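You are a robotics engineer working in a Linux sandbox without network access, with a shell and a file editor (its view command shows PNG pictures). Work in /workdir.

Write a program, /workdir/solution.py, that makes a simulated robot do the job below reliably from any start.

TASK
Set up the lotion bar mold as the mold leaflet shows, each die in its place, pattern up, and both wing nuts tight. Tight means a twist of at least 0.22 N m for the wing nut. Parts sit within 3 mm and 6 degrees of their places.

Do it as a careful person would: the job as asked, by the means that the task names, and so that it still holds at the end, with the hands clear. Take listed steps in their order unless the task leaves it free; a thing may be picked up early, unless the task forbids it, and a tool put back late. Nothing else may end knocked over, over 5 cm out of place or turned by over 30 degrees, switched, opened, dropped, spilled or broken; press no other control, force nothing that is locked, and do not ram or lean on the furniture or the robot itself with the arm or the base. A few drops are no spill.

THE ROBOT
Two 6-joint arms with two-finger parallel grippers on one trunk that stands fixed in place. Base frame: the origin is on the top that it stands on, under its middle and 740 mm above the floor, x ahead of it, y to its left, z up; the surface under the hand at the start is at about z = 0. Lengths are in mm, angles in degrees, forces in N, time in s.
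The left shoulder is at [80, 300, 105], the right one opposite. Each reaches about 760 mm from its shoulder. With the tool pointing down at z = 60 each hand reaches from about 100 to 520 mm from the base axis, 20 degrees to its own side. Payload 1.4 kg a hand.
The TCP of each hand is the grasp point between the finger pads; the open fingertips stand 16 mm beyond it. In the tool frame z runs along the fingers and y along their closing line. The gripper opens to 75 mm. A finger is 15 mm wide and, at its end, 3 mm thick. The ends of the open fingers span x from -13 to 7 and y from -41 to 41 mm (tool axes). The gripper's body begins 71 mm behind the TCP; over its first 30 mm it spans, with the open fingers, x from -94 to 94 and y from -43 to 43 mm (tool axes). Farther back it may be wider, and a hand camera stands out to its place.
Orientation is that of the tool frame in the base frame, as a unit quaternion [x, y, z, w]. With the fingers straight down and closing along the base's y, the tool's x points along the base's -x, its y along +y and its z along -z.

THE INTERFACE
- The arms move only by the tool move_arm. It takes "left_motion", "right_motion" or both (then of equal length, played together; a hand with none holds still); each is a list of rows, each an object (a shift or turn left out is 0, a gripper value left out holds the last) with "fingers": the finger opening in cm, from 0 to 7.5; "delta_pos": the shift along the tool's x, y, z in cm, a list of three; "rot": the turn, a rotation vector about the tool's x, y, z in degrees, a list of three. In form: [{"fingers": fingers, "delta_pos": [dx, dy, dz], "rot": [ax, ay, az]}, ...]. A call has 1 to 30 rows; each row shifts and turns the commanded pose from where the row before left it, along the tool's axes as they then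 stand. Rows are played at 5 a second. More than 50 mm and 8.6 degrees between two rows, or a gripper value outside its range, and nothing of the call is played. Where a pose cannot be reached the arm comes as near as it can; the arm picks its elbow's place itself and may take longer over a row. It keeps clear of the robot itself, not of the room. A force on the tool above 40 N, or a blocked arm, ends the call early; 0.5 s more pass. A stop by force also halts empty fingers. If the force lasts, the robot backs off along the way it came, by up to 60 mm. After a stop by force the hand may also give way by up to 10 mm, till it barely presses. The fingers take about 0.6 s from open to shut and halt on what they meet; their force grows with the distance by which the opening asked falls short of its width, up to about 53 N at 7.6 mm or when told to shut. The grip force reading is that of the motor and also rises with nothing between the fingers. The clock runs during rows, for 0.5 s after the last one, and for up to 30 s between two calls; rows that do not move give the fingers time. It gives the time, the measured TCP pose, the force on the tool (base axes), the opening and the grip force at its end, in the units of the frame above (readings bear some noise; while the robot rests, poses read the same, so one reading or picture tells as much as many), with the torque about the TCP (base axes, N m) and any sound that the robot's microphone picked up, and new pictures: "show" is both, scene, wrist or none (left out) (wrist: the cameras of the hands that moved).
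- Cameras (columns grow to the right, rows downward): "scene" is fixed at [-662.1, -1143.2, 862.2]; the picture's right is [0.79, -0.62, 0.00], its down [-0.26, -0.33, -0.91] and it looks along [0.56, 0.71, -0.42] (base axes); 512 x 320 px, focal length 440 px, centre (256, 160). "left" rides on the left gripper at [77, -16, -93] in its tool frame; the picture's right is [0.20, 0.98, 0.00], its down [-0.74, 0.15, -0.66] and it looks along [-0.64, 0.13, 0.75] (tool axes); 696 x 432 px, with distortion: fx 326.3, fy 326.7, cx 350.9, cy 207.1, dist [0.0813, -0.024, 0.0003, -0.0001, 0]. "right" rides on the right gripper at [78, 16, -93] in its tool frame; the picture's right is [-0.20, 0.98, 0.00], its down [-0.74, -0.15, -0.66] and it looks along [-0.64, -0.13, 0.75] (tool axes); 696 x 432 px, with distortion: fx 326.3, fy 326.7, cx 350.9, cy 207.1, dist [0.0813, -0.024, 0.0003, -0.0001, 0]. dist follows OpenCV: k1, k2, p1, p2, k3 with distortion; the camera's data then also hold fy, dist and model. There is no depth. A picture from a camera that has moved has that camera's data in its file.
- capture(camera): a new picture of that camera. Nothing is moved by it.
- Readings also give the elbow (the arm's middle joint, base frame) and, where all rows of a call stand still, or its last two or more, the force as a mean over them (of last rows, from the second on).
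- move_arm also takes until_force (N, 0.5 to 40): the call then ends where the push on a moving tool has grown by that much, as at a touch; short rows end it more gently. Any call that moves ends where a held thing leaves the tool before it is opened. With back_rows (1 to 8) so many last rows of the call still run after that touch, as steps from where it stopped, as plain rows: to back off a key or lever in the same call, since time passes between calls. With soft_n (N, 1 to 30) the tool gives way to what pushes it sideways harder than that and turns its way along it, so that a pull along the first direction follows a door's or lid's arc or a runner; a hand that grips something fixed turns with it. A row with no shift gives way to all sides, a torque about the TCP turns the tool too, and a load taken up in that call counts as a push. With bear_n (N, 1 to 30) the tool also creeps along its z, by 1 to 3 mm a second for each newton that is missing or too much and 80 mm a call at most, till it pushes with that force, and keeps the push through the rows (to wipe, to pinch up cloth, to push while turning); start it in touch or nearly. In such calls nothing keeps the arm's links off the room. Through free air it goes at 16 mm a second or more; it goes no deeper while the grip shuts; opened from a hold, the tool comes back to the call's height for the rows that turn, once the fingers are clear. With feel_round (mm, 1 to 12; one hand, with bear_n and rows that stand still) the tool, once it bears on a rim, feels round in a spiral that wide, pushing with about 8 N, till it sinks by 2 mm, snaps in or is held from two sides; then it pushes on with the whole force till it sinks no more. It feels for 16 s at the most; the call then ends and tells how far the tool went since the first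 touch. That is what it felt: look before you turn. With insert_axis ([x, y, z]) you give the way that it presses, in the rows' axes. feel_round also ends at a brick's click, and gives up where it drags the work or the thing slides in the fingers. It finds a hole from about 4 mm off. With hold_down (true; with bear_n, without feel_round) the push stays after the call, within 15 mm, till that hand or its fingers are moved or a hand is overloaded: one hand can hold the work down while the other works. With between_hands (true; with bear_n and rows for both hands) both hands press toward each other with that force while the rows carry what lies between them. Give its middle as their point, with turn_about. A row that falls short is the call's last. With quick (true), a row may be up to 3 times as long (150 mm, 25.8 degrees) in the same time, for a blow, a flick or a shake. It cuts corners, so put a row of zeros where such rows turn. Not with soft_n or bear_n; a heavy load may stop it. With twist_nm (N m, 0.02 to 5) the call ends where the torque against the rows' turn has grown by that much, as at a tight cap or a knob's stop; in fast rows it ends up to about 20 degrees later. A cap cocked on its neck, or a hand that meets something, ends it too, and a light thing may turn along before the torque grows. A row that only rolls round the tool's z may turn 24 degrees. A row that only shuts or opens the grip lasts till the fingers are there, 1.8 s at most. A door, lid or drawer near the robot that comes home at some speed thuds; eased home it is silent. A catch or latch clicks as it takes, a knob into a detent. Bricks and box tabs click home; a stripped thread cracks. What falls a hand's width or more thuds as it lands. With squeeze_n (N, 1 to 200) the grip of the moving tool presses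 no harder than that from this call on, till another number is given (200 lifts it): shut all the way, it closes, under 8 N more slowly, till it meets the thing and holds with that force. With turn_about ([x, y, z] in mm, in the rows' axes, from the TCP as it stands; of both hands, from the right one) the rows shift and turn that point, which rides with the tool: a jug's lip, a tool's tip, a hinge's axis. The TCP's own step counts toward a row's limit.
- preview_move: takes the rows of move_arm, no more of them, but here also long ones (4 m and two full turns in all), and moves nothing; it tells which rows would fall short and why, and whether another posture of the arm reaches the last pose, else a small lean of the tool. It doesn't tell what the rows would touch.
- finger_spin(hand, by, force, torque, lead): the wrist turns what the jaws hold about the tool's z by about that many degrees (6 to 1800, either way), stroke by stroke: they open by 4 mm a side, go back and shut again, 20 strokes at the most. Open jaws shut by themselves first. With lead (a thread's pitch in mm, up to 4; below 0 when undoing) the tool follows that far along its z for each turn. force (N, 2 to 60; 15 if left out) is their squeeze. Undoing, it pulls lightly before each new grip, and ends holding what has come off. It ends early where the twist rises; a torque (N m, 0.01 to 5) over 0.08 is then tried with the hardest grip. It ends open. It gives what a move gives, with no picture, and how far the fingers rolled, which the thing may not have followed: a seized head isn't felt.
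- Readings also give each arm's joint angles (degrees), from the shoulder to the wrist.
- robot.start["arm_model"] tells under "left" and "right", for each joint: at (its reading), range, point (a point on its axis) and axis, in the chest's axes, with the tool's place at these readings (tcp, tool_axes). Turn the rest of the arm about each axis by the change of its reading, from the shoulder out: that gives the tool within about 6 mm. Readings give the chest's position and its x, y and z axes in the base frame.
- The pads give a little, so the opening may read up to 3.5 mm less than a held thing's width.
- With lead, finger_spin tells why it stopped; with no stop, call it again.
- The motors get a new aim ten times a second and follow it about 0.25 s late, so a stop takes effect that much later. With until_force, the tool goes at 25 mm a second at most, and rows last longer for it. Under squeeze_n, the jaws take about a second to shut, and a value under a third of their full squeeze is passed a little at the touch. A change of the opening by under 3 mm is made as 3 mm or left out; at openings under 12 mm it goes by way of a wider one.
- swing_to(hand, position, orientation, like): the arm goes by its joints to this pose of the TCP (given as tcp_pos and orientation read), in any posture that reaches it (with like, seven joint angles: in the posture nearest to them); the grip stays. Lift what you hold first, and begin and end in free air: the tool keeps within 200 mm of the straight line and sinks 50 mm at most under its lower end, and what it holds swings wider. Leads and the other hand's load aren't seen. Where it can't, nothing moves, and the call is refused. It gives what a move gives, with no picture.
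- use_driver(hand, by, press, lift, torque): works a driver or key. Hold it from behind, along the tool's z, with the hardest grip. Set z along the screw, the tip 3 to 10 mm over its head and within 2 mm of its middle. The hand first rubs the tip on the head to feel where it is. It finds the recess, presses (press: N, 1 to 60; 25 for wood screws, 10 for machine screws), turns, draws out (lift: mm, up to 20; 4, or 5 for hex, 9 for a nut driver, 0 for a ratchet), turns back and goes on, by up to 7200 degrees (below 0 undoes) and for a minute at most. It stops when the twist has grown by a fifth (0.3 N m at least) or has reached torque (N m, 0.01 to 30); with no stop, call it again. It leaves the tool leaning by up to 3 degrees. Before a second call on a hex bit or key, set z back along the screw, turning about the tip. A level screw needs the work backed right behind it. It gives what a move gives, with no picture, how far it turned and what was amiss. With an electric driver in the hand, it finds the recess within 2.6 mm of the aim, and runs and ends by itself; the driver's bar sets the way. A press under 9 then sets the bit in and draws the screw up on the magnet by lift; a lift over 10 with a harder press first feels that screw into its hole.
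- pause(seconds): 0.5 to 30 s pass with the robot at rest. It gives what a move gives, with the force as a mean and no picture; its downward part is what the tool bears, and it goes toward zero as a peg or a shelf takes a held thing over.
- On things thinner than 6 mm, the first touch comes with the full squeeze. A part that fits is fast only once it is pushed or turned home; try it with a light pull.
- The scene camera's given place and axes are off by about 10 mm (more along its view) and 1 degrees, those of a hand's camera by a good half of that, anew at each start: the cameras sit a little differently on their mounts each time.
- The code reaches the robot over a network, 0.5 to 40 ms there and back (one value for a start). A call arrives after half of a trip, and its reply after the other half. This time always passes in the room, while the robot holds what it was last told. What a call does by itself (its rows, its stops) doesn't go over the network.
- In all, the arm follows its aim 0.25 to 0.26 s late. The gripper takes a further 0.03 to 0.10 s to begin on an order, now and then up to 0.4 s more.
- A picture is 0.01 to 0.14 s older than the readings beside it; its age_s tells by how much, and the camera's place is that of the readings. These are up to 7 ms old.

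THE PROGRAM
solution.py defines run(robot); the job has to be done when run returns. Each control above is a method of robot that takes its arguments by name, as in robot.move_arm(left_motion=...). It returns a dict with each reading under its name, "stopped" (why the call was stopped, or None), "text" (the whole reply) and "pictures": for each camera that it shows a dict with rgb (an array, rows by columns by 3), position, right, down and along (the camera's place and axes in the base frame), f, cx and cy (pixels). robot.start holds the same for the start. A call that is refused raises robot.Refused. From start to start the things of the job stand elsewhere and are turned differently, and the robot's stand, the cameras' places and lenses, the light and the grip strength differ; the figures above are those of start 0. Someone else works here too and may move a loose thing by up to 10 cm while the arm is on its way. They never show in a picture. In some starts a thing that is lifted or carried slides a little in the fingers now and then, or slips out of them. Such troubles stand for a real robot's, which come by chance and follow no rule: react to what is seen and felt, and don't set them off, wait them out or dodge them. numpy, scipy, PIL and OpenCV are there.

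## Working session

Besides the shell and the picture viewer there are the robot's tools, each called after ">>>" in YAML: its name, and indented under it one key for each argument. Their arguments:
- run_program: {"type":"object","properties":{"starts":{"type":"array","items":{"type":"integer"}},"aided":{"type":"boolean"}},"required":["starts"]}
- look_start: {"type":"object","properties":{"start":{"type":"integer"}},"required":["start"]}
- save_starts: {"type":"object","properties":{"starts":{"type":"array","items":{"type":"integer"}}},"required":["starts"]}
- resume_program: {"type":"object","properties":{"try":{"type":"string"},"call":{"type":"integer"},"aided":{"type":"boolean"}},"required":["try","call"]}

Start 0 reads:
time: 0.0
left_tcp_pos: [396.9, 297.9, 132.3]
left_orientation: [-0.001, 1.0, -0.002, -0.002]
left_contact_force: [0.4, -0.5, 0.6]
left_ft_torque: [-0.01, 0.0, 0.02]
left_finger_gap: 75.0
left_grip_force: 0.1
left_joint angles: [0.2, 24.9, 0.0, 72.5, 82.8, 89.8, 0.3]
left_elbow: [191.1, 299.1, 345.0]
right_tcp_pos: [399.4, -297.9, 130.8]
right_orientation: [0.001, 1.0, 0.002, 0.003]
right_contact_force: [-0.1, 0.4, -1.1]
right_ft_torque: [0.02, -0.01, 0.0]
right_finger_gap: 75.0
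right_grip_force: 0.0
right_joint angles: [0.2, 24.9, 0.0, 72.8, 82.0, 89.8, 0.3]
right_elbow: [191.2, -299.1, 345.1]
chest position: [-0.0, 0.0, 105.1]
chest axes: [[1.0, 0.0, 0.0], [0.0, 1.0, 0.0], [0.0, 0.0, 1.0]]
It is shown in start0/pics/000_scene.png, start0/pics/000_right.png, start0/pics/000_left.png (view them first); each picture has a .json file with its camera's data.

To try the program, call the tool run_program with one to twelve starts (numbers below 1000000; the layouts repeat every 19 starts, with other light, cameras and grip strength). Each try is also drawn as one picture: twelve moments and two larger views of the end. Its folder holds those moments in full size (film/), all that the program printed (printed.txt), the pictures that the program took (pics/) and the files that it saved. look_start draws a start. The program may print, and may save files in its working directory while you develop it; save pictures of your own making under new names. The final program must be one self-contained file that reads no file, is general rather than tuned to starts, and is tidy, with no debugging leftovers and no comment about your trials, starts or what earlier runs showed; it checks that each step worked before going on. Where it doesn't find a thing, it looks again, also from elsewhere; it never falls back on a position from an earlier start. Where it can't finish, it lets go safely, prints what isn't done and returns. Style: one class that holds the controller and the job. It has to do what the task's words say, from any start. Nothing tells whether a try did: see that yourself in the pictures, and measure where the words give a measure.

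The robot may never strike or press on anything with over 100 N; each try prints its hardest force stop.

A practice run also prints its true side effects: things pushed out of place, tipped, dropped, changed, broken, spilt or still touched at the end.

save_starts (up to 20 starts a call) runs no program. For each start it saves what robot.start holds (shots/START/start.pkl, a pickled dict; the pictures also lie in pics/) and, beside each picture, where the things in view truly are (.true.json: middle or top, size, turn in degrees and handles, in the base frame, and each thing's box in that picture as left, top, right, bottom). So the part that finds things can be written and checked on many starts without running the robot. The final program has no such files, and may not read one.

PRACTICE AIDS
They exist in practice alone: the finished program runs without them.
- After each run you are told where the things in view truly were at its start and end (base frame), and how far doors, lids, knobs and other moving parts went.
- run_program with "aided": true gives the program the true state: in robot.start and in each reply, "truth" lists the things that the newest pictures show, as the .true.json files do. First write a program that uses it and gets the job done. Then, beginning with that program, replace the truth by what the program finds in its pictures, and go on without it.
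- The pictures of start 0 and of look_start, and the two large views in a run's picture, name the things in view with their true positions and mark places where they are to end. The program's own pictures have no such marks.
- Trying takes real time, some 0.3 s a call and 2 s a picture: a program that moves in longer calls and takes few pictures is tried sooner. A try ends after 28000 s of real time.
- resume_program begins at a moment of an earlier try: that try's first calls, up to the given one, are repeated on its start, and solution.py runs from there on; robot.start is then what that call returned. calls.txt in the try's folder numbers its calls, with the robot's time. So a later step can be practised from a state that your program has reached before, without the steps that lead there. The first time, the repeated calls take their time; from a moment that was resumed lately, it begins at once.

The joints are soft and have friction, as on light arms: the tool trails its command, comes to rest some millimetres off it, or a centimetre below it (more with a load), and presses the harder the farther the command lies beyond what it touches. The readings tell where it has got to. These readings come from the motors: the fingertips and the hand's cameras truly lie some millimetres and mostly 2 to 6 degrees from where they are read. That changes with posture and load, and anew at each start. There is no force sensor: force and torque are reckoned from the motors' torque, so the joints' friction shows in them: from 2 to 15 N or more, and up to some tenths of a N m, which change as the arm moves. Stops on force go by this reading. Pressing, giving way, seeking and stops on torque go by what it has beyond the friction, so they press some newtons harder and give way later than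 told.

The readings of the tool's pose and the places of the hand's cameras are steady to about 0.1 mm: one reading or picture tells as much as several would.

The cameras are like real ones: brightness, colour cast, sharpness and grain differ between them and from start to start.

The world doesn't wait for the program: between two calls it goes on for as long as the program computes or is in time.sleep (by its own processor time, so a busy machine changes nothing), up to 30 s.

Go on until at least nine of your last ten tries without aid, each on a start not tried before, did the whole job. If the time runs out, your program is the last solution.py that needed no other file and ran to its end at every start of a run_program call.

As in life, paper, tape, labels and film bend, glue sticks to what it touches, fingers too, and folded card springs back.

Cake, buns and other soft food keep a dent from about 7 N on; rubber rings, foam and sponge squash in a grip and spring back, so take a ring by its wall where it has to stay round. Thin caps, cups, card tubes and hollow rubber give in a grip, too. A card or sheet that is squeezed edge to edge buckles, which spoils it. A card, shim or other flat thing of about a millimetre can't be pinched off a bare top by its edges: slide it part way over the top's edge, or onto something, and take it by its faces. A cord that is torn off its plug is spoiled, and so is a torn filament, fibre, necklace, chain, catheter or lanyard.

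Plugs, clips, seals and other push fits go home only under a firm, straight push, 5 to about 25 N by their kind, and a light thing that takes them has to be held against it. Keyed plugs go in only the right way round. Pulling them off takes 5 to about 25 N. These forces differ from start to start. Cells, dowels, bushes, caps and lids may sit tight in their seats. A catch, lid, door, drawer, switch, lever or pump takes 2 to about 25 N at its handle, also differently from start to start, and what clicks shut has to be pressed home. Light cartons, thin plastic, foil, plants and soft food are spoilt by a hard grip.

```bash
cd /workdir; ls -laR . | head -50; cat start0/pics/*.json; nproc; free -g; python3 -V; python3 -c "import cv2, scipy, numpy; print(cv2.__version__, scipy.__version__, numpy.__version__)"
```

```text
.:
total 16
drwxr-xr-x  4 agent agent 4096 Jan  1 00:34 .
drwxr-xr-x 22 root  root  4096 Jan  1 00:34 ..
drwxr-xr-x  2 agent agent 4096 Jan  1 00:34 pics
drwxr-xr-x  3 agent agent 4096 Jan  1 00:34 start0

./pics:
total 8
drwxr-xr-x 2 agent agent 4096 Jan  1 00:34 .
drwxr-xr-x 4 agent agent 4096 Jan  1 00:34 ..

./start0:
total 12
drwxr-xr-x 3 agent agent 4096 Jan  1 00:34 .
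drwxr-xr-x 4 agent agent 4096 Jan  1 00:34 ..
drwxr-xr-x 2 agent agent 4096 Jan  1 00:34 pics

./start0/pics:
total 1020
drwxr-xr-x 2 agent agent   4096 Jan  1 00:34 .
drwxr-xr-x 3 agent agent   4096 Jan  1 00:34 ..
-rw-r--r-- 1 agent agent    272 Jan  1  1970 000_left.json
-rw-r--r-- 1 agent agent 398561 Jan  1  1970 000_left.png
-rw-r--r-- 1 agent agent    273 Jan  1  1970 000_right.json
-rw-r--r-- 1 agent agent 341026 Jan  1  1970 000_right.png
-rw-r--r-- 1 agent agent    197 Jan  1  1970 000_scene.json
-rw-r--r-- 1 agent agent 276368 Jan  1  1970 000_scene.png
{"position": [319.1, 282.0, 226.6], "right": [-0.2037, 0.979, -0.0013], "down": [0.7407, 0.155, 0.6537], "along": [0.6402, 0.1321, -0.7567], "f": 326.3, "cx": 350.9, "cy": 207.1, "fy": 326.7, "dist": [0.0813, -0.024, 0.0003, -0.0001, 0], "model": "radial", "age_s": 0.033}{"position": [320.6, -282.6, 223.7], "right": [0.2052, 0.9787, 0.0055], "down": [0.7343, -0.1577, 0.6602], "along": [0.647, -0.1315, -0.751], "f": 326.3, "cx": 350.9, "cy": 207.1, "fy": 326.7, "dist": [0.0813, -0.024, 0.0003, -0.0001, 0], "model": "radial", "age_s": 0.044}{"position": [-662.1, -1143.2, 862.2], "right": [0.7853, -0.6191, 0.0], "down": [-0.2618, -0.3322, -0.9062], "along": [0.561, 0.7116, -0.4229], "f": 439.6, "cx": 256.0, "cy": 160.0, "age_s": 0.064}2
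               total        used        free      shared  buff/cache   available
Mem:               3           0           3           0           0           3
Swap:              0           0           0
Python 3.13.15
4.12.0 1.16.1 2.3.5
```

View /workdir/start0/pics/000_scene.png

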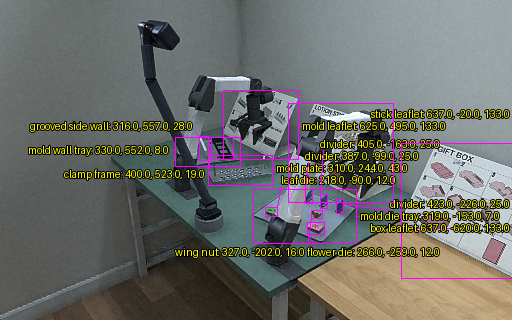

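View /workdir/start0/pics/000_right.png

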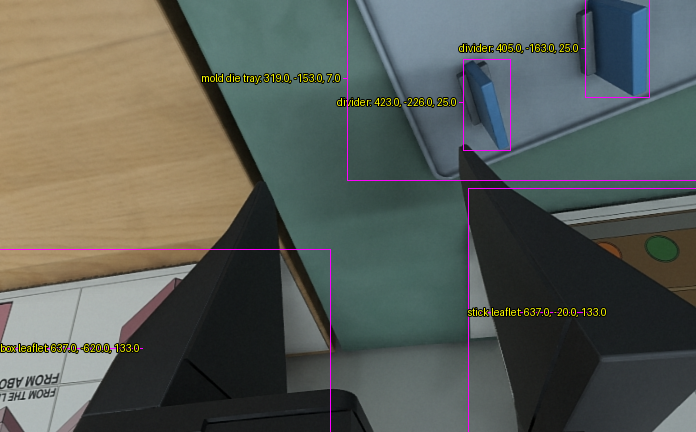

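View /workdir/start0/pics/000_left.png

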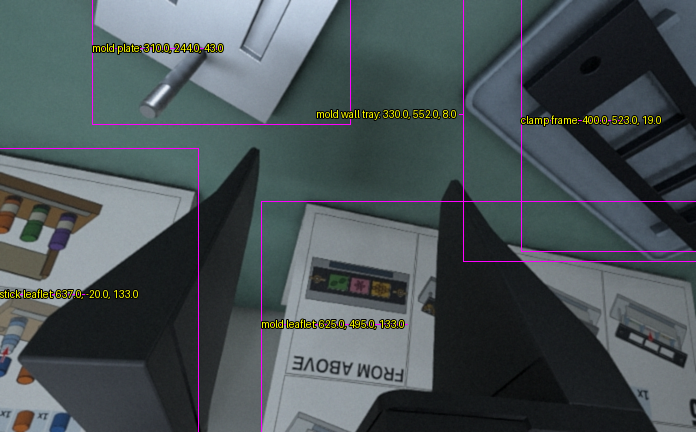

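>>> save_starts:
  starts: [0,1,2,3,4,5,6,7,8,9,10,11,12,13,14,15,16,17,18]

```text
shots/0: start.pkl, pics/000_scene.true.json, pics/000_right.true.json, pics/000_left.true.json
shots/1: start.pkl, pics/000_scene.true.json, pics/000_right.true.json, pics/000_left.true.json
shots/2: start.pkl, pics/000_scene.true.json, pics/000_right.true.json, pics/000_left.true.json
shots/3: start.pkl, pics/000_scene.true.json, pics/000_right.true.json, pics/000_left.true.json
shots/4: start.pkl, pics/000_scene.true.json, pics/000_right.true.json, pics/000_left.true.json
shots/5: start.pkl, pics/000_scene.true.json, pics/000_right.true.json, pics/000_left.true.json
shots/6: start.pkl, pics/000_scene.true.json, pics/000_right.true.json, pics/000_left.true.json
shots/7: start.pkl, pics/000_scene.true.json, pics/000_right.true.json, pics/000_left.true.json
shots/8: start.pkl, pics/000_scene.true.json, pics/000_right.true.json, pics/000_left.true.json
shots/9: start.pkl, pics/000_scene.true.json, pics/000_right.true.json, pics/000_left.true.json
shots/10: start.pkl, pics/000_scene.true.json, pics/000_right.true.json, pics/000_left.true.json
shots/11: start.pkl, pics/000_scene.true.json, pics/000_right.true.json, pics/000_left.true.json
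shots/12: start.pkl, pics/000_scene.true.json, pics/000_right.true.json, pics/000_left.true.json
shots/13: start.pkl, pics/000_scene.true.json, pics/000_right.true.json, pics/000_left.true.json
shots/14: start.pkl, pics/000_scene.true.json, pics/000_right.true.json, pics/000_left.true.json
shots/15: start.pkl, pics/000_scene.true.json, pics/000_right.true.json, pics/000_left.true.json
shots/16: start.pkl, pics/000_scene.true.json, pics/000_right.true.json, pics/000_left.true.json
shots/17: start.pkl, pics/000_scene.true.json, pics/000_right.true.json, pics/000_left.true.json
shots/18: start.pkl, pics/000_scene.true.json, pics/000_right.true.json, pics/000_left.true.json
```

>>> look_start:
  start: 1

```text
time: 0.0
left_tcp_pos: [398.6, 297.8, 131.9]
left_orientation: [-0.001, 1.0, -0.001, 0.001]
left_contact_force: [-0.4, 0.1, 0.0]
left_ft_torque: [0.0, -0.01, 0.03]
left_finger_gap: 75.0
left_grip_force: 0.0
left_joint angles: [0.3, 24.9, 0.0, 72.5, 82.4, 89.9, 0.4]
left_elbow: [191.0, 298.9, 344.0]
right_tcp_pos: [399.0, -297.6, 130.8]
right_orientation: [0.001, 1.0, 0.002, 0.002]
right_contact_force: [-0.3, 0.1, -0.1]
right_ft_torque: [0.0, -0.03, 0.0]
right_finger_gap: 75.0
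right_grip_force: 0.1
right_joint angles: [0.3, 24.9, 0.0, 72.7, 82.1, 89.8, 0.4]
right_elbow: [191.0, -298.9, 344.1]
chest position: [0.0, -0.0, 104.9]
chest axes: [[1.0, 0.0, 0.0], [0.0, 1.0, 0.0], [0.0, 0.0, 1.0]]
pictures: runs/002_start1/pics/000_scene.png, runs/002_start1/pics/000_right.png, runs/002_start1/pics/000_left.png
```

```bash
cd /workdir; ls -R shots/0; cat shots/0/pics/000_scene.true.json; echo; python3 -c "
import pickle
s=pickle.load(open('shots/0/start.pkl','rb'))
for k,v in s.items():
    if k=='pictures':
        for c,p in v.items(): print(c,{a:(b if a!='rgb' else b.shape) for a,b in p.items()})
    else: print(k,repr(v))
"
```

```text
shots/0:
pics
start.pkl

shots/0/pics:
000_left.json
000_left.png
000_left.true.json
000_right.json
000_right.png
000_right.true.json
000_scene.json
000_scene.png
000_scene.true.json
{"time_s": 0.0, "things": [{"name": "mold plate", "centre": [310.0, 244.0, 43.0], "size": [260.0, 100.0, 85.0], "yaw": -21.0, "tilt": 0, "foot_top_z": [0.0, 85.0], "box": [208, 155, 272, 185]}, {"name": "flower die", "centre": [266.0, -259.0, 12.0], "size": [48.0, 34.0, 14.0], "yaw": -74.0, "tilt": 0, "foot_top_z": [5.0, 19.0], "box": [307, 222, 324, 234]}, {"name": "leaf die", "centre": [218.0, -90.0, 12.0], "size": [48.0, 34.0, 14.0], "yaw": -74.0, "tilt": 0, "foot_top_z": [5.0, 19.0], "box": [265, 207, 277, 216]}, {"name": "grooved side wall", "centre": [316.0, 557.0, 28.0], "size": [186.0, 11.0, 46.0], "yaw": -112.0, "tilt": 0, "foot_top_z": [5.0, 51.0], "box": [199, 136, 208, 160]}, {"name": "divider", "centre": [387.0, -99.0, 25.0], "size": [6.0, 43.0, 40.0], "yaw": -74.0, "tilt": 0, "foot_top_z": [5.0, 45.0], "box": [305, 189, 312, 203]}, {"name": "divider", "centre": [405.0, -163.0, 25.0], "size": [6.0, 43.0, 40.0], "yaw": -74.0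, "tilt": 0, "foot_top_z": [5.0, 45.0], "box": [320, 194, 327, 208]}, {"name": "divider", "centre": [423.0, -226.0, 25.0], "size": [6.0, 43.0, 40.0], "yaw": -74.0, "tilt": 0, "foot_top_z": [5.0, 45.0], "box": [336, 199, 343, 213]}, {"name": "clamp frame", "centre": [400.0, 523.0, 19.0], "size": [250.0, 58.0, 8.0], "yaw": -112.0, "tilt": 0, "foot_top_z": [15.0, 23.0], "box": [211, 137, 233, 159]}, {"name": "wing nut", "centre": [327.0, -202.0, 16.0], "size": [41.0, 18.0, 21.0], "yaw": -74.0, "tilt": 0, "foot_top_z": [5.0, 26.0], "box": [311, 210, 322, 218]}, {"name": "mold die tray", "centre": [319.0, -153.0, 7.0], "size": [290.0, 270.0, 13.0], "yaw": -74.0, "tilt": 0, "foot_top_z": [0.0, 13.0], "box": [253, 189, 356, 243]}, {"name": "mold wall tray", "centre": [330.0, 552.0, 8.0], "size": [290.0, 270.0, 15.0], "yaw": -112.0, "tilt": 0, "foot_top_z": [0.0, 15.0], "box": [175, 137, 240, 166]}, {"name": "mold leaflet", "centre": [625.0, 495.0, 133.0], "size": [420.0, 193.0, 265.0], "yaw": -90.0, "tilt": 0, "foot_top_z": [0.0, 265.0], "box": [223, 90, 298, 159]}, {"name": "stick leaflet", "centre": [637.0, -20.0, 133.0], "size": [420.0, 193.0, 265.0], "yaw": -90.0, "tilt": 0, "foot_top_z": [0.0, 265.0], "box": [288, 103, 393, 202]}, {"name": "box leaflet", "centre": [637.0, -620.0, 133.0], "size": [420.0, 193.0, 265.0], "yaw": -90.0, "tilt": 0, "foot_top_z": [0.0, 265.0], "box": [401, 143, 512, 278]}]}
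stopped None
text 'time: 0.0\nleft_tcp_pos: [396.9, 297.9, 132.3]\nleft_orientation: [-0.001, 1.0, -0.002, -0.002]\nleft_contact_force: [0.4, -0.5, 0.6]\nleft_ft_torque: [-0.01, 0.0, 0.02]\nleft_finger_gap: 75.0\nleft_grip_force: 0.1\nleft_joint angles: [0.2, 24.9, 0.0, 72.5, 82.8, 89.8, 0.3]\nleft_elbow: [191.1, 299.1, 345.0]\nright_tcp_pos: [399.4, -297.9, 130.8]\nright_orientation: [0.001, 1.0, 0.002, 0.003]\nright_contact_force: [-0.1, 0.4, -1.1]\nright_ft_torque: [0.02, -0.01, 0.0]\nright_finger_gap: 75.0\nright_grip_force: 0.0\nright_joint angles: [0.2, 24.9, 0.0, 72.8, 82.0, 89.8, 0.3]\nright_elbow: [191.2, -299.1, 345.1]\nchest position: [-0.0, 0.0, 105.1]\nchest axes: [[1.0, 0.0, 0.0], [0.0, 1.0, 0.0], [0.0, 0.0, 1.0]]'
time 0.0
left_tcp_pos [396.9, 297.9, 132.3]
left_orientation [-0.001, 1.0, -0.002, -0.002]
left_contact_force [0.4, -0.5, 0.6]
left_ft_torque [-0.01, 0.0, 0.02]
left_finger_gap 75.0
left_grip_force 0.1
left_joint angles [0.2, 24.9, 0.0, 72.5, 82.8, 89.8, 0.3]
left_elbow [191.1, 299.1, 345.0]
right_tcp_pos [399.4, -297.9, 130.8]
right_orientation [0.001, 1.0, 0.002, 0.003]
right_contact_force [-0.1, 0.4, -1.1]
right_ft_torque [0.02, -0.01, 0.0]
right_finger_gap 75.0
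right_grip_force 0.0
right_joint angles [0.2, 24.9, 0.0, 72.8, 82.0, 89.8, 0.3]
right_elbow [191.2, -299.1, 345.1]
chest position [-0.0, 0.0, 105.1]
chest axes [[1.0, 0.0, 0.0], [0.0, 1.0, 0.0], [0.0, 0.0, 1.0]]
scene {'position': array([ -662.1, -1143.2,   862.2]), 'right': array([ 0.7853, -0.6191,  0.    ]), 'down': array([-0.2618, -0.3322, -0.9062]), 'along': array([ 0.561 ,  0.7116, -0.4229]), 'f': 439.6, 'cx': 256.0, 'cy': 160.0, 'age_s': 0.064, 'rgb': (320, 512, 3)}
right {'position': array([ 320.6, -282.6,  223.7]), 'right': array([0.2052, 0.9787, 0.0055]), 'down': array([ 0.7343, -0.1577,  0.6602]), 'along': array([ 0.647 , -0.1315, -0.751 ]), 'f': 326.3, 'cx': 350.9, 'cy': 207.1, 'fy': 326.7, 'dist': array([ 0.0813, -0.024 ,  0.0003, -0.0001,  0.    ]), 'model': 'radial', 'age_s': 0.044, 'rgb': (432, 696, 3)}
left {'position': array([319.1, 282. , 226.6]), 'right': array([-0.2037,  0.979 , -0.0013]), 'down': array([0.7407, 0.155 , 0.6537]), 'along': array([ 0.6402,  0.1321, -0.7567]), 'f': 326.3, 'cx': 350.9, 'cy': 207.1, 'fy': 326.7, 'dist': array([ 0.0813, -0.024 ,  0.0003, -0.0001,  0.    ]), 'model': 'radial', 'age_s': 0.033, 'rgb': (432, 696, 3)}
arm_model {'left': {'at': [0.24, 24.87, 0.0, 72.54, 82.78, 89.8, 0.34], 'range': [[-148.0, 173.0], [-88.0, 118.0], [0.0, 0.0], [2.0, 175.0], [-88.0, 88.0], [2.0, 178.0], [-118.0, 118.0]], 'point': [[60.0, 300.0, -40.9], [80.0, 299.9, 0.0], [80.0, 299.9, 0.0], [191.0, 299.4, 239.6], [441.7, 298.4, 267.5], [481.0, 298.2, 193.3], [441.3, 298.3, 158.2]], 'axis': [[0.0, 0.0, -1.0], [0.0042, 1.0, 0.0], [0.0, 0.0, 0.0], [0.0042, 1.0, 0.0], [0.0042, 1.0, 0.0], [1.0, -0.0042, -0.0033], [0.0033, 0.0035, 1.0]], 'slides': [False, False, False, False, False, False, False], 'tcp': [396.9, 297.8, 27.3], 'tool_axes': [[-1.0, -0.0017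, 0.0034], [-0.0017, 1.0, -0.0035], [-0.0033, -0.0035, -1.0]]}, 'right': {'at': [0.22, 24.88, 0.0, 72.81, 81.97, 89.83, 0.3], 'range': [[-148.0, 173.0], [-88.0, 118.0], [0.0, 0.0], [2.0, 175.0], [-88.0, 88.0], [2.0, 178.0], [-118.0, 118.0]], 'point': [[60.0, -300.0, -40.9], [80.0, -299.9, 0.0], [80.0, -299.9, 0.0], [191.1, -299.5, 239.5], [441.9, -298.5, 266.2], [481.8, -298.4, 192.5], [442.5, -298.4, 156.9]], 'axis': [[0.0, 0.0, 1.0], [-0.0038, 1.0, 0.0], [0.0, 0.0, 0.0], [-0.0038, 1.0, 0.0], [-0.0038, 1.0, 0.0], [-1.0, -0.0038, -0.006], [0.006, 0.0031, -1.0]], 'slides': [False, False, False, False, False, False, False], 'tcp': [399.3, -298.0, 25.7], 'tool_axes': [[-1.0, 0.0015, -0.006], [0.0015, 1.0, 0.0031], [0.006, 0.0031, -1.0]]}}
```

View /workdir/runs/002_start1/pics/000_scene.png

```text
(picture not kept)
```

```bash
cd /workdir; python3 -c "
import json,glob,pickle
for s in range(19):
    d={}
    for c in ['scene','left','right']:
        for t in json.load(open(f'shots/{s}/pics/000_{c}.true.json'))['things']:
            d[(t['name'],tuple(t['centre']))]=t
    st=pickle.load(open(f'shots/{s}/start.pkl','rb'))
    print('---',s,st['left_tcp_pos'],st['right_tcp_pos'],st['chest position'],st['pictures']['scene']['position'],st['pictures']['scene']['f'],st['pictures']['left']['f'],st['pictures']['right']['f'])
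    for k in sorted(d):
        t=d[k]
        if s<4 or t['name'] in ('mold plate','mold die tray','mold wall tray','mold leaflet'): print('  ',t['name'],t['centre'],t['size'] if s<1 else '',t['yaw'],t['tilt'],{a:b for a,b in t.items() if a not in ('name','centre','size','yaw','tilt','box','foot_top_z')})
"
python3 -c "
import pickle,cv2,numpy as np
ims=[]
for s in range(12):
    st=pickle.load(open(f'/workdir/shots/{s}/start.pkl','rb'))
    ims.append(st['pictures']['scene']['rgb'])
g=np.vstack([np.hstack(ims[i*3:i*3+3]) for i in range(4)])
cv2.imwrite('/workdir/g.png',g[:,:,::-1])
"
```

```text
--- 0 [396.9, 297.9, 132.3] [399.4, -297.9, 130.8] [-0.0, 0.0, 105.1] [ -662.1 -1143.2   862.2] 439.6 326.3 326.3
   box leaflet [637.0, -620.0, 133.0] [420.0, 193.0, 265.0] -90.0 0 {}
   clamp frame [400.0, 523.0, 19.0] [250.0, 58.0, 8.0] -112.0 0 {}
   divider [387.0, -99.0, 25.0] [6.0, 43.0, 40.0] -74.0 0 {}
   divider [405.0, -163.0, 25.0] [6.0, 43.0, 40.0] -74.0 0 {}
   divider [423.0, -226.0, 25.0] [6.0, 43.0, 40.0] -74.0 0 {}
   flower die [266.0, -259.0, 12.0] [48.0, 34.0, 14.0] -74.0 0 {}
   grooved side wall [316.0, 557.0, 28.0] [186.0, 11.0, 46.0] -112.0 0 {}
   leaf die [218.0, -90.0, 12.0] [48.0, 34.0, 14.0] -74.0 0 {}
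   mold die tray [319.0, -153.0, 7.0] [290.0, 270.0, 13.0] -74.0 0 {}
   mold leaflet [625.0, 495.0, 133.0] [420.0, 193.0, 265.0] -90.0 0 {}
   mold plate [310.0, 244.0, 43.0] [260.0, 100.0, 85.0] -21.0 0 {}
   mold wall tray [330.0, 552.0, 8.0] [290.0, 270.0, 15.0] -112.0 0 {}
   stick leaflet [637.0, -20.0, 133.0] [420.0, 193.0, 265.0] -90.0 0 {}
   wing nut [327.0, -202.0, 16.0] [41.0, 18.0, 21.0] -74.0 0 {}
--- 1 [398.6, 297.8, 131.9] [399.0, -297.6, 130.8] [0.0, -0.0, 104.9] [ -846.6 -1074.6   604.3] 439.6 326.3 326.3
   box leaflet [637.0, -620.0, 133.0]  -90.0 0 {}
   clamp frame [450.0, 543.0, 19.0]  -86.0 0 {}
   divider [380.0, -13.0, 25.0]  -85.0 0 {}
   divider [392.0, -144.0, 25.0]  -85.0 0 {}
   divider [398.0, -210.0, 25.0]  -85.0 0 {}
   flower die [238.0, -213.0, 12.0]  -85.0 0 {}
   grooved side wall [290.0, 531.0, 28.0]  -86.0 0 {}
   grooved side wall [360.0, 536.0, 28.0]  -86.0 0 {}
   leaf die [222.0, -38.0, 12.0]  -85.0 0 {}
   mold die tray [309.0, -118.0, 7.0]  -85.0 0 {}
   mold leaflet [637.0, 430.0, 133.0]  -90.0 0 {}
   mold plate [293.0, 201.0, 43.0]  55.0 0 {}
   mold wall tray [375.0, 537.0, 8.0]  -86.0 0 {}
   stick leaflet [637.0, -20.0, 133.0]  -90.0 0 {}
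--- 2 [398.1, 297.6, 134.3] [397.4, -297.9, 131.6] [-0.0, -0.1, 104.9] [  88.5  111.1 1108.3] 406.5 326.3 326.3
   clamp frame [409.0, 427.0, 19.0]  -91.0 0 {}
   divider [368.0, -339.0, 25.0]  -104.0 0 {}
   divider [384.0, -275.0, 25.0]  -104.0 0 {}
   divider [401.0, -211.0, 25.0]  -104.0 0 {}
   divider [417.0, -147.0, 25.0]  -104.0 0 {}
   flower die [216.0, -288.0, 12.0]  -104.0 0 {}
   grooved side wall [249.0, 430.0, 28.0]  -91.0 0 {}
   grooved side wall [319.0, 429.0, 28.0]  -91.0 0 {}
   honeycomb die [238.0, -203.0, 12.0]  -104.0 0 {}
   leaf die [259.0, -118.0, 12.0]  -104.0 0 {}
   mold die tray [315.0, -223.0, 7.0]  -104.0 0 {}
   mold leaflet [629.0, 339.0, 133.0]  -90.0 0 {}
   mold plate [371.0, 74.0, 43.0]  169.0 0 {}
   mold wall tray [334.0, 429.0, 8.0]  -91.0 0 {}
   wing nut [298.0, -270.0, 16.0]  -104.0 0 {}
   wing nut [323.0, -173.0, 16.0]  -104.0 0 {}
--- 3 [396.9, 298.0, 132.4] [399.0, -298.2, 130.9] [0.1, -0.0, 104.9] [  53.1  211.3 1101.4] 417.6 326.3 326.3
   clamp frame [411.0, 431.0, 19.0]  -108.0 0 {}
   divider [377.0, -137.0, 25.0]  -89.0 0 {}
   divider [378.0, -203.0, 25.0]  -89.0 0 {}
   divider [380.0, -269.0, 25.0]  -89.0 0 {}
   divider [381.0, -335.0, 25.0]  -89.0 0 {}
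   flower die [221.0, -327.0, 12.0]  -89.0 0 {}
   grooved side wall [260.0, 481.0, 28.0]  -108.0 0 {}
   grooved side wall [326.0, 459.0, 28.0]  -108.0 0 {}
   honeycomb die [219.0, -239.0, 12.0]  -89.0 0 {}
   leaf die [217.0, -151.0, 12.0]  -89.0 0 {}
   mold die tray [299.0, -237.0, 7.0]  -89.0 0 {}
   mold leaflet [637.0, 330.0, 133.0]  -90.0 0 {}
   mold plate [334.0, 129.0, 43.0]  22.0 0 {}
   mold wall tray [340.0, 454.0, 8.0]  -108.0 0 {}
   wing nut [293.0, -187.0, 16.0]  -89.0 0 {}
   wing nut [295.0, -287.0, 16.0]  -89.0 0 {}
--- 4 [397.6, 298.1, 132.1] [397.6, -297.9, 130.7] [-0.0, -0.2, 105.0] [ 101.5  311.  1109. ] 343.8 326.3 326.3
   mold die tray [348.0, -193.0, 7.0]  -78.0 0 {}
   mold leaflet [637.0, 330.0, 133.0]  -90.0 0 {}
   mold plate [338.0, 135.0, 43.0]  -155.0 0 {}
   mold wall tray [333.0, 466.0, 8.0]  -68.0 0 {}
--- 5 [399.8, 297.5, 115.3] [398.3, -298.1, 130.6] [-0.1, 0.0, 105.1] [-151.8  220.2 1397. ] 439.6 326.3 326.3
   mold die tray [320.0, -205.0, 7.0]  -87.0 0 {}
   mold leaflet [600.0, 336.0, 133.0]  -90.0 0 {}
   mold plate [314.0, 98.0, 43.0]  47.0 0 {}
   mold wall tray [338.0, 411.0, 8.0]  -90.0 0 {}
--- 6 [399.0, 297.8, 123.1] [398.6, -297.7, 130.6] [0.2, 0.1, 105.1] [  24.1  230.4 1122.6] 433.0 326.3 326.3
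   mold die tray [285.0, -253.0, 7.0]  -94.0 0 {}
   mold leaflet [575.0, 326.0, 133.0]  -91.0 0 {}
   mold plate [291.0, 124.0, 43.0]  19.0 0 {}
   mold wall tray [279.0, 448.0, 8.0]  -88.0 0 {}
--- 7 [398.3, 297.7, 130.7] [399.8, -298.3, 130.3] [-0.0, -0.2, 105.0] [ -70.4  185.3 1436.8] 439.6 326.3 326.3
   mold die tray [317.0, -220.0, 7.0]  -84.0 0 {}
   mold leaflet [637.0, 330.0, 133.0]  -90.0 0 {}
   mold plate [291.0, 100.0, 43.0]  -97.0 0 {}
   mold wall tray [357.0, 454.0, 8.0]  -103.0 0 {}
--- 8 [398.7, 297.7, 127.8] [397.5, -298.0, 129.8] [-0.1, -0.0, 104.9] [  47.1  163.8 1096.2] 439.6 326.3 326.3
   mold die tray [334.0, -209.0, 7.0]  -104.0 0 {}
   mold leaflet [636.0, 345.0, 133.0]  -90.0 0 {}
   mold plate [266.0, 131.0, 43.0]  -144.0 0 {}
   mold wall tray [362.0, 454.0, 8.0]  -102.0 0 {}
--- 9 [397.1, 297.9, 133.3] [397.6, -298.3, 131.6] [-0.0, -0.1, 105.1] [  31.5  162.4 1109.3] 439.6 326.3 326.3
   mold die tray [336.0, -144.0, 7.0]  -74.0 0 {}
   mold leaflet [627.0, 374.0, 133.0]  -92.0 0 {}
   mold plate [359.0, 164.0, 43.0]  27.0 0 {}
   mold wall tray [356.0, 479.0, 8.0]  -84.0 0 {}
--- 10 [399.4, 297.6, 109.8] [398.1, -298.3, 131.0] [0.2, -0.1, 105.2] [ -93.6  209.5 1067.2] 434.8 326.3 326.3
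   mold die tray [317.0, -188.0, 7.0]  -94.0 0 {}
   mold leaflet [637.0, 380.0, 133.0]  -90.0 0 {}
   mold plate [377.0, 133.0, 43.0]  34.0 0 {}
   mold wall tray [305.0, 504.0, 8.0]  -91.0 0 {}
--- 11 [397.5, 298.0, 119.3] [399.9, -297.8, 130.8] [-0.1, -0.2, 105.0] [-652.  -761.8 1352. ] 439.6 326.3 326.3
   mold die tray [337.0, -224.0, 7.0]  -109.0 0 {}
   mold leaflet [599.0, 395.0, 133.0]  -92.0 0 {}
   mold plate [337.0, 156.0, 43.0]  -158.0 0 {}
   mold wall tray [308.0, 439.0, 8.0]  -102.0 0 {}
--- 12 [398.7, 297.7, 131.3] [398.1, -297.9, 130.7] [0.1, 0.0, 105.0] [  85.9  475.3 1089.2] 304.5 326.3 326.3
   mold die tray [345.0, -104.0, 7.0]  -99.0 0 {}
   mold leaflet [625.0, 458.0, 133.0]  -89.0 0 {}
   mold plate [371.0, 174.0, 43.0]  -164.0 0 {}
   mold wall tray [324.0, 564.0, 8.0]  -117.0 0 {}
--- 13 [398.7, 297.7, 123.9] [398.3, -297.8, 130.9] [-0.1, -0.1, 105.1] [  28.   251.5 1103.2] 439.6 326.3 326.3
   mold die tray [329.0, -219.0, 7.0]  -86.0 0 {}
   mold leaflet [623.0, 322.0, 133.0]  -88.0 0 {}
   mold plate [342.0, 95.0, 43.0]  -39.0 0 {}
   mold wall tray [329.0, 456.0, 8.0]  -75.0 0 {}
--- 14 [397.3, 298.0, 132.3] [399.5, -297.8, 130.5] [0.0, 0.1, 105.0] [ -587.2 -1216.9   776.3] 439.6 326.3 326.3
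   mold die tray [359.0, -142.0, 7.0]  -91.0 0 {}
   mold leaflet [605.0, 450.0, 133.0]  -89.0 0 {}
   mold plate [319.0, 139.0, 43.0]  -145.0 0 {}
   mold wall tray [311.0, 448.0, 8.0]  -73.0 0 {}
--- 15 [396.6, 298.0, 131.9] [399.2, -297.5, 130.9] [0.0, 0.1, 104.9] [ -833.8 -1158.8   508.7] 439.6 326.3 326.3
   mold die tray [340.0, -245.0, 7.0]  -101.0 0 {}
   mold leaflet [597.0, 361.0, 133.0]  -91.0 0 {}
   mold plate [321.0, 138.0, 43.0]  -158.0 0 {}
   mold wall tray [325.0, 452.0, 8.0]  -94.0 0 {}
--- 16 [397.9, 297.8, 135.7] [397.9, -297.5, 130.8] [0.1, -0.1, 105.0] [  61.   196.5 1104.8] 439.6 326.3 326.3
   mold die tray [362.0, -248.0, 7.0]  -99.0 0 {}
   mold leaflet [623.0, 330.0, 133.0]  -89.0 0 {}
   mold plate [295.0, 107.0, 43.0]  170.0 0 {}
   mold wall tray [365.0, 419.0, 8.0]  -91.0 0 {}
--- 17 [399.3, 297.9, 121.1] [397.2, -297.8, 131.0] [0.3, 0.0, 104.9] [-253.4  656.6  840.2] 363.5 326.3 326.3
   mold die tray [323.0, -111.0, 7.0]  -91.0 0 {}
   mold leaflet [615.0, 459.0, 133.0]  -88.0 0 {}
   mold plate [358.0, 201.0, 43.0]  -64.0 0 {}
   mold wall tray [301.0, 555.0, 8.0]  -105.0 0 {}
--- 18 [397.6, 297.5, 132.4] [399.0, -298.0, 130.9] [0.1, 0.1, 105.1] [-183.8  214.6 1375.2] 439.6 326.3 326.3
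   mold die tray [326.0, -168.0, 7.0]  -93.0 0 {}
   mold leaflet [630.0, 339.0, 133.0]  -89.0 0 {}
   mold plate [321.0, 110.0, 43.0]  -157.0 0 {}
   mold wall tray [341.0, 408.0, 8.0]  -100.0 0 {}
```

View /workdir/g.png

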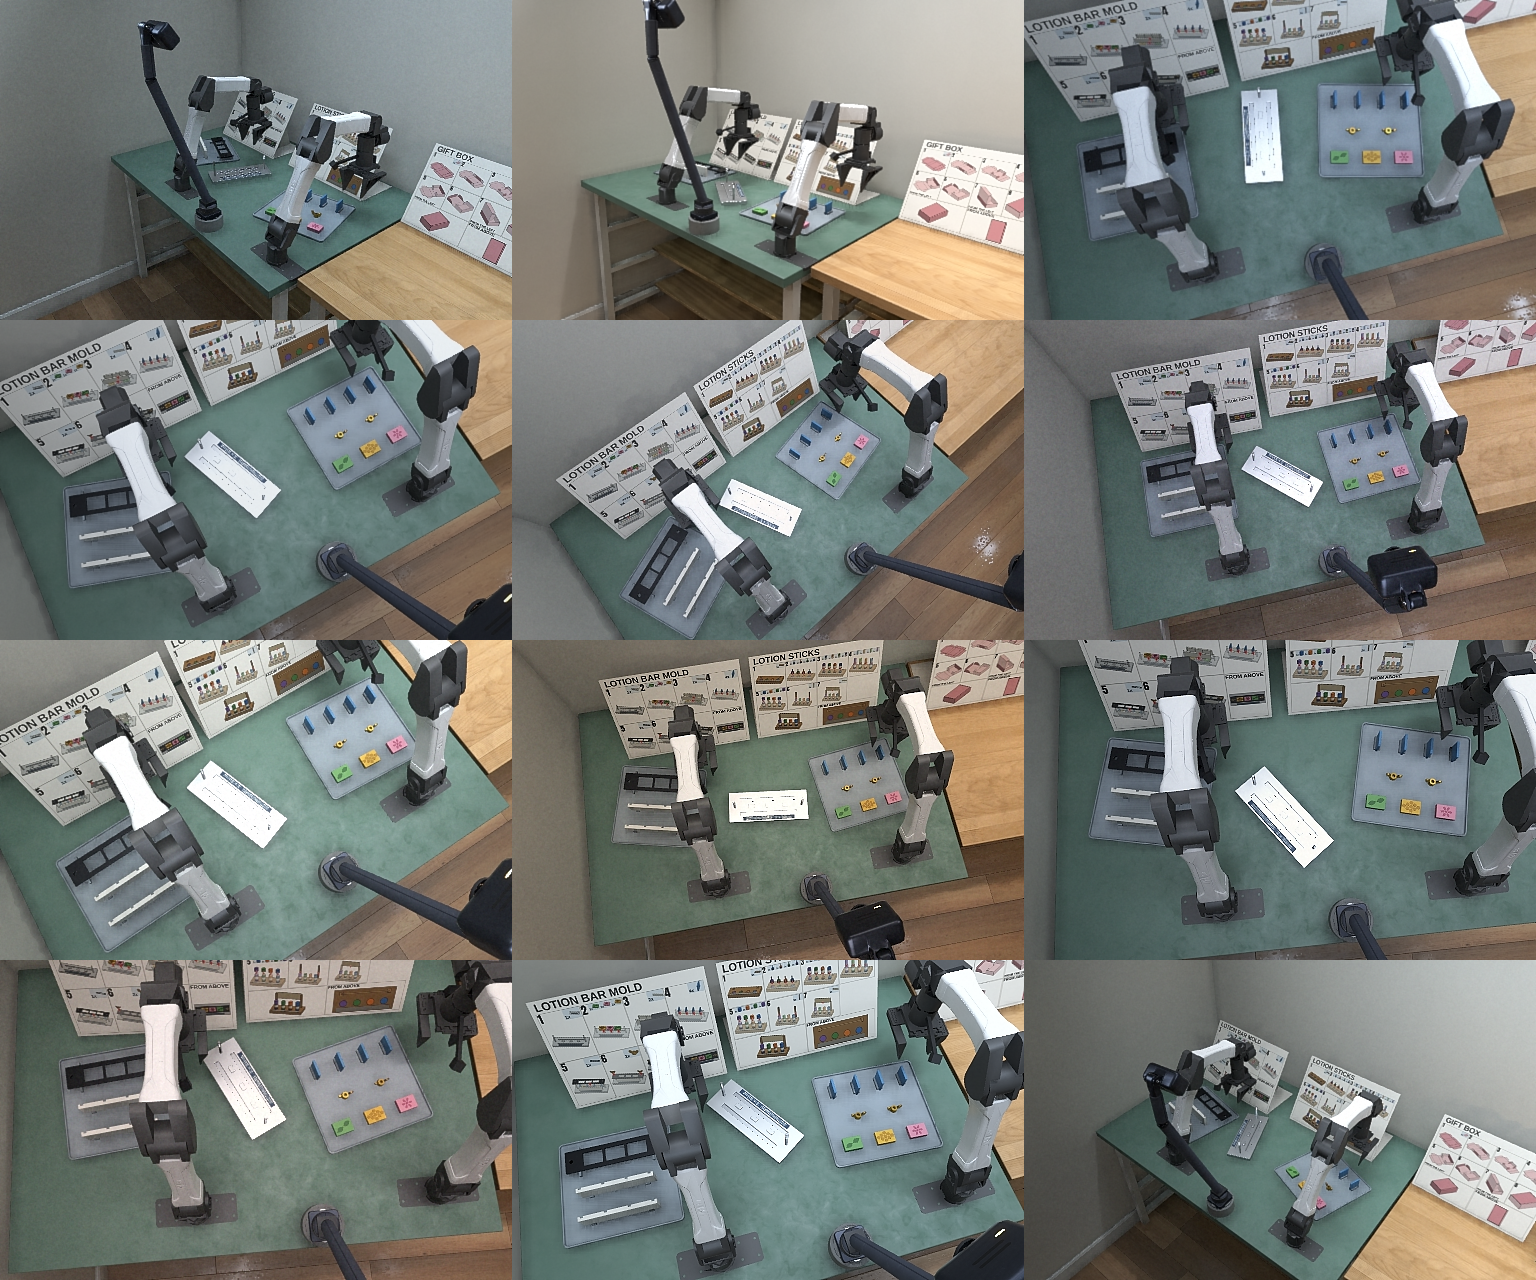

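```bash
mkdir -p /workdir/dev && cd /workdir/dev && cat > lib0.py <<'EOF'
import numpy as np, pickle, cv2, time
from scipy.spatial.transform import Rotation as Rot

def down(yaw=0.0, pitch=0.0, roll=0.0):
    """fingers down; yaw about base z; pitch>0 tips the fingers forward"""
    R0 = np.diag([-1.0, 1.0, -1.0])
    return Rot.from_euler('ZYX', [yaw, -pitch, roll], degrees=True).as_matrix() @ R0

class Ex:
    def __init__(s, robot):
        s.r = robot
        s.last = robot.start
        s.log = []
        s.cmd = {h: s.pose(h) for h in ('left', 'right')}
        s.rec('start', robot.start)
    def rec(s, tag, rep):
        d = dict(rep); d['tag'] = tag
        if hasattr(s, 'cmd'): d['cmd'] = {h: (s.cmd[h][0].copy(), s.cmd[h][1].copy()) for h in s.cmd}
        s.log.append(d)
    def save(s):
        pickle.dump(s.log, open('log.pkl', 'wb'))
    def pose(s, h):
        return np.array(s.last[h + '_tcp_pos'], float), Rot.from_quat(s.last[h + '_orientation']).as_matrix()
    def rows(s, h, p, R, step=40, astep=8, n=None, fingers=None):
        p0, R0 = s.cmd[h]
        p = np.array(p, float)
        rv = Rot.from_matrix(R0.T @ R).as_rotvec(degrees=True)
        n = n or max(1, int(np.ceil(max(np.linalg.norm(p - p0) / step, np.linalg.norm(rv) / astep))))
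        out = []
        Rc = R0.copy()
        for i in range(n):
            row = {'delta_pos': list(map(float, Rc.T @ (p - p0) / n / 10)), 'rot': list(map(float, rv / n))}
            if fingers is not None: row['fingers'] = fingers / 10
            out.append(row)
            Rc = Rc @ Rot.from_rotvec(rv / n, degrees=True).as_matrix()
        return out
    def go(s, h, p, R, tag='', step=40, astep=8, fingers=None, hold=0, quiet=False, **kw):
        rows = s.rows(h, p, R, step, astep, fingers=fingers) + [{'delta_pos': [0, 0, 0]}] * hold
        while rows:
            part, rows = rows[:30], rows[30:]
            k = dict(kw)
            if rows: k.pop('show', None)
            s.last = s.r.move_arm(**{h + '_motion': part}, **k)
            if s.last['stopped']: break
        s.cmd[h] = (np.array(p, float), R)
        s.rec(tag, s.last)
        pm, Rm = s.pose(h)
        if not quiet:
            print(tag, h, 't', s.last['time'], 'cmd', np.round(p, 1), 'err', np.round(pm - p, 1), np.round(Rot.from_matrix(Rm @ R.T).as_rotvec(degrees=True), 1), 'F', s.last[h + '_contact_force'], 'T', s.last[h + '_ft_torque'], 'gap', s.last[h + '_finger_gap'], 'q', s.last[h + '_joint angles'], s.last['stopped'])
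        return s.last
EOF
cat > e1.py <<'EOF'
def run(robot):
    e = Ex(robot)
    print([k for k in robot.start])
    T = {t['name']: t for t in robot.start['truth']} if isinstance(robot.start['truth'], list) else None
    print(robot.start['truth'])
    L = T['mold leaflet']['centre']; P = T['mold plate']['centre']
    e.go('left', [380, L[1], 260], down(0, 30), 'a', show='wrist')
    print(e.last['text'])
    e.go('left', [420, L[1], 280], down(0, 55), 'b', show='wrist')
    e.go('left', [500, L[1]+100, 260], down(0, 55), 'c', show='wrist')
    e.go('left', [500, L[1]-100, 260], down(0, 55), 'd', show='wrist')
    e.go('left', [450, L[1]-100, 170], down(0, 45), 'e', show='wrist')
    e.go('left', [450, L[1]+100, 170], down(0, 45), 'e', show='wrist')
    e.go('left', [370, 430, 200], down(0, 0), 'f', show='wrist')
    e.go('left', [300, 430, 140], down(0, -20), 'g', show='wrist')
    e.go('left', [P[0]+30, P[1], 200], down(-30, 0), 'h', show='wrist')
    e.go('left', [P[0]+30, P[1], 120], down(-30, -10), 'i', show='wrist')
    e.go('right', [350, -230, 200], down(0, 0), 'j', show='wrist')
    e.go('right', [300, -230, 120], down(0, -10), 'k', show='wrist')
    e.save()
EOF
cat lib0.py e1.py > ../solution.py
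```

```text
(no output)
```

>>> run_program:
  starts: [3]
  aided: true

```text
start 3: the program ran to its end; ended at 16 s after 12 calls; force stops 0; side effects: none; picture: runs/003_start3/film.png
truly, at the start (base frame, mm): mold plate middle [334.0, 129.0, 43.0], turned 22.0 degrees; honeycomb die middle [219.0, -239.0, 12.0], turned -89.0 degrees; flower die middle [221.0, -327.0, 12.0], turned -89.0 degrees; leaf die middle [217.0, -151.0, 12.0], turned -89.0 degrees; grooved side wall middle [260.0, 481.0, 28.0], turned -108.0 degrees; grooved side wall middle [326.0, 459.0, 28.0], turned -108.0 degrees; divider middle [377.0, -137.0, 25.0], turned -89.0 degrees; divider middle [378.0, -203.0, 25.0], turned -89.0 degrees; divider middle [380.0, -269.0, 25.0], turned -89.0 degrees; divider middle [381.0, -335.0, 25.0], turned -89.0 degrees; clamp frame middle [411.0, 431.0, 19.0], turned -108.0 degrees; wing nut middle [293.0, -187.0, 16.0], turned -89.0 degrees; wing nut middle [295.0, -287.0, 16.0], turned -89.0 degrees; mold die tray middle [299.0, -237.0, 7.0], turned -89.0 degrees; mold wall tray middle [340.0, 454.0, 8.0], turned -108.0 degrees; mold leaflet middle [637.0, 330.0, 133.0], turned -90.0 degrees
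truly, at the end (base frame, mm): mold plate middle [334.0, 129.0, 43.0], turned 22.0 degrees; honeycomb die middle [219.0, -239.0, 12.0], turned -89.0 degrees; flower die middle [221.0, -327.0, 12.0], turned -89.0 degrees; leaf die middle [217.0, -151.0, 12.0], turned -89.0 degrees; grooved side wall middle [260.0, 481.0, 28.0], turned -108.0 degrees; grooved side wall middle [326.0, 459.0, 28.0], turned -108.0 degrees; divider middle [377.0, -137.0, 25.0], turned -89.0 degrees; divider middle [378.0, -203.0, 25.0], turned -89.0 degrees; divider middle [380.0, -269.0, 25.0], turned -89.0 degrees; divider middle [381.0, -335.0, 25.0], turned -89.0 degrees; clamp frame middle [411.0, 431.0, 19.0], turned -108.0 degrees; wing nut middle [293.0, -187.0, 16.0], turned -89.0 degrees; wing nut middle [295.0, -287.0, 16.0], turned -89.0 degrees; mold die tray middle [299.0, -237.0, 7.0], turned -89.0 degrees; mold leaflet middle [637.0, 330.0, 133.0], turned -90.0 degrees; mold wall tray middle [340.0, 454.0, 8.0], turned -108.0 degrees
ft_finger_gap: 75.0
left_grip_force: 0.0
left_joint angles: [-6.3, -0.6, 0.0, 75.8, 75.0, 86.8, -5.3]
left_elbow: [77.1, 302.2, 369.1]
right_tcp_pos: [399.0, -298.1, 130.9]
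right_orientation: [0.002, 1.0, 0.001, 0.002]
right_contact_force: [0.8, 1.2, 1.5]
right_ft_torque: [0.04, 0.01, 0.0]
right_finger_gap: 75.0
right_grip_force: 0.0
right_joint angles: [0.2, 24.9, 0.0, 72.7, 82.2, 89.9, 0.4]
right_elbow: [191.0, -299.9, 344.1]
left joints allow a turn about the tool's z of: [120.0, -130.0]
chest position: [0.1, -0.0, 104.9]
chest axes: [[1.0, 0.0, 0.0], [0.0, 1.0, 0.0], [0.0, 0.0, 1.0]]
b left t 2.7 cmd [420. 330. 280.] err [-0.1  1.1 -0.4] [-0.  -0.  -0.2] F [2.4, -0.5, 3.0] T [0.01, 0.08, 0.03] gap 75.0 q [-7.2, -14.0, 0.0, 96.2, 43.1, 84.0, -4.2] None
c left t 4.1 cmd [500. 430. 260.] err [-1.2 -1.   0.9] [-0.4  0.4  0.2] F [-2.8, -1.5, -3.4] T [0.02, 0.07, 0.06] gap 75.0 q [-21.5, 7.1, 0.0, 80.3, 39.9, 72.5, -12.4] None
d left t 5.6 cmd [500. 230. 260.] err [ 0.1 -2.2  1.8] [-0.3 -0.2 -0.3] F [-4.0, 0.6, -3.9] T [0.01, -0.02, -0.04] gap 75.0 q [12.2, 2.7, 0.0, 85.6, 37.0, 99.6, 7.0] None
e left t 6.8 cmd [450. 230. 170.] err [-0.1 -3.7  4.7] [ 0.1 -0.  -0.2] F [-0.2, 0.3, -1.3] T [-0.01, -0.08, -0.03] gap 75.0 q [13.6, -2.5, 0.0, 104.5, 33.8, 99.5, 9.5] None
e left t 8.4 cmd [450. 430. 170.] err [-1.1 -1.   1. ] [-0.  -0.   0.1] F [-2.6, -2.4, -2.8] T [0.01, -0.06, 0.07] gap 75.0 q [-23.1, 1.4, 0.0, 101.3, 34.7, 74.0, -16.6] None
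f left t 9.9 cmd [370 430 200] err [17.   0.5 -6.6] [-0.1 -9.6  0.1] F [-4.8, -0.4, -4.1] T [-0.02, -0.03, 0.01] gap 75.0 q [-20.9, 21.9, 0.0, 61.5, 87.6, 86.4, -20.6] None
g left t 11.1 cmd [300 430 140] err [ 29.2  -0.4 -15.7] [-0.2 -9.7 -0.1] F [2.2, 0.3, 0.8] T [-0.03, 0.04, 0.0] gap 75.0 q [-20.8, 23.8, 0.0, 78.6, 87.4, 93.5, -20.6] None
h left t 13.2 cmd [364. 129. 200.] err [ 12.   28.4 -14. ] [-0.2 -8.   2.6] F [-1.6, 0.6, -2.0] T [-0.06, 0.02, -0.01] gap 75.0 q [26.1, 22.4, 0.0, 62.7, 87.6, 93.4, -1.5] None
i left t 14.2 cmd [364. 129. 120.] err [ 19.6  30.9 -10.6] [-0.  -8.4  2.9] F [0.5, -0.1, 1.7] T [0.06, 0.02, 0.0] gap 75.0 q [25.5, 30.8, 0.0, 69.5, 82.2, 94.0, -1.2] None
j right t 15.1 cmd [ 350 -230  200] err [ 19.6 -32.8 -34.7] [ 0.2 -0.2  0. ] F [4.8, 0.4, 2.8] T [0.02, -0.01, 0.04] gap 75.0 q [5.9, 19.4, 0.0, 72.5, 87.9, 89.8, 6.0] None
k right t 16.3 cmd [ 300 -230  120] err [ 23.1 -31.4 -33.1] [ 0.  -0.6  0.2] F [4.2, 0.2, 0.5] T [-0.04, 0.04, 0.01] gap 75.0 q [6.7, 17.4, 0.0, 95.5, 76.4, 89.0, 6.4] None
```

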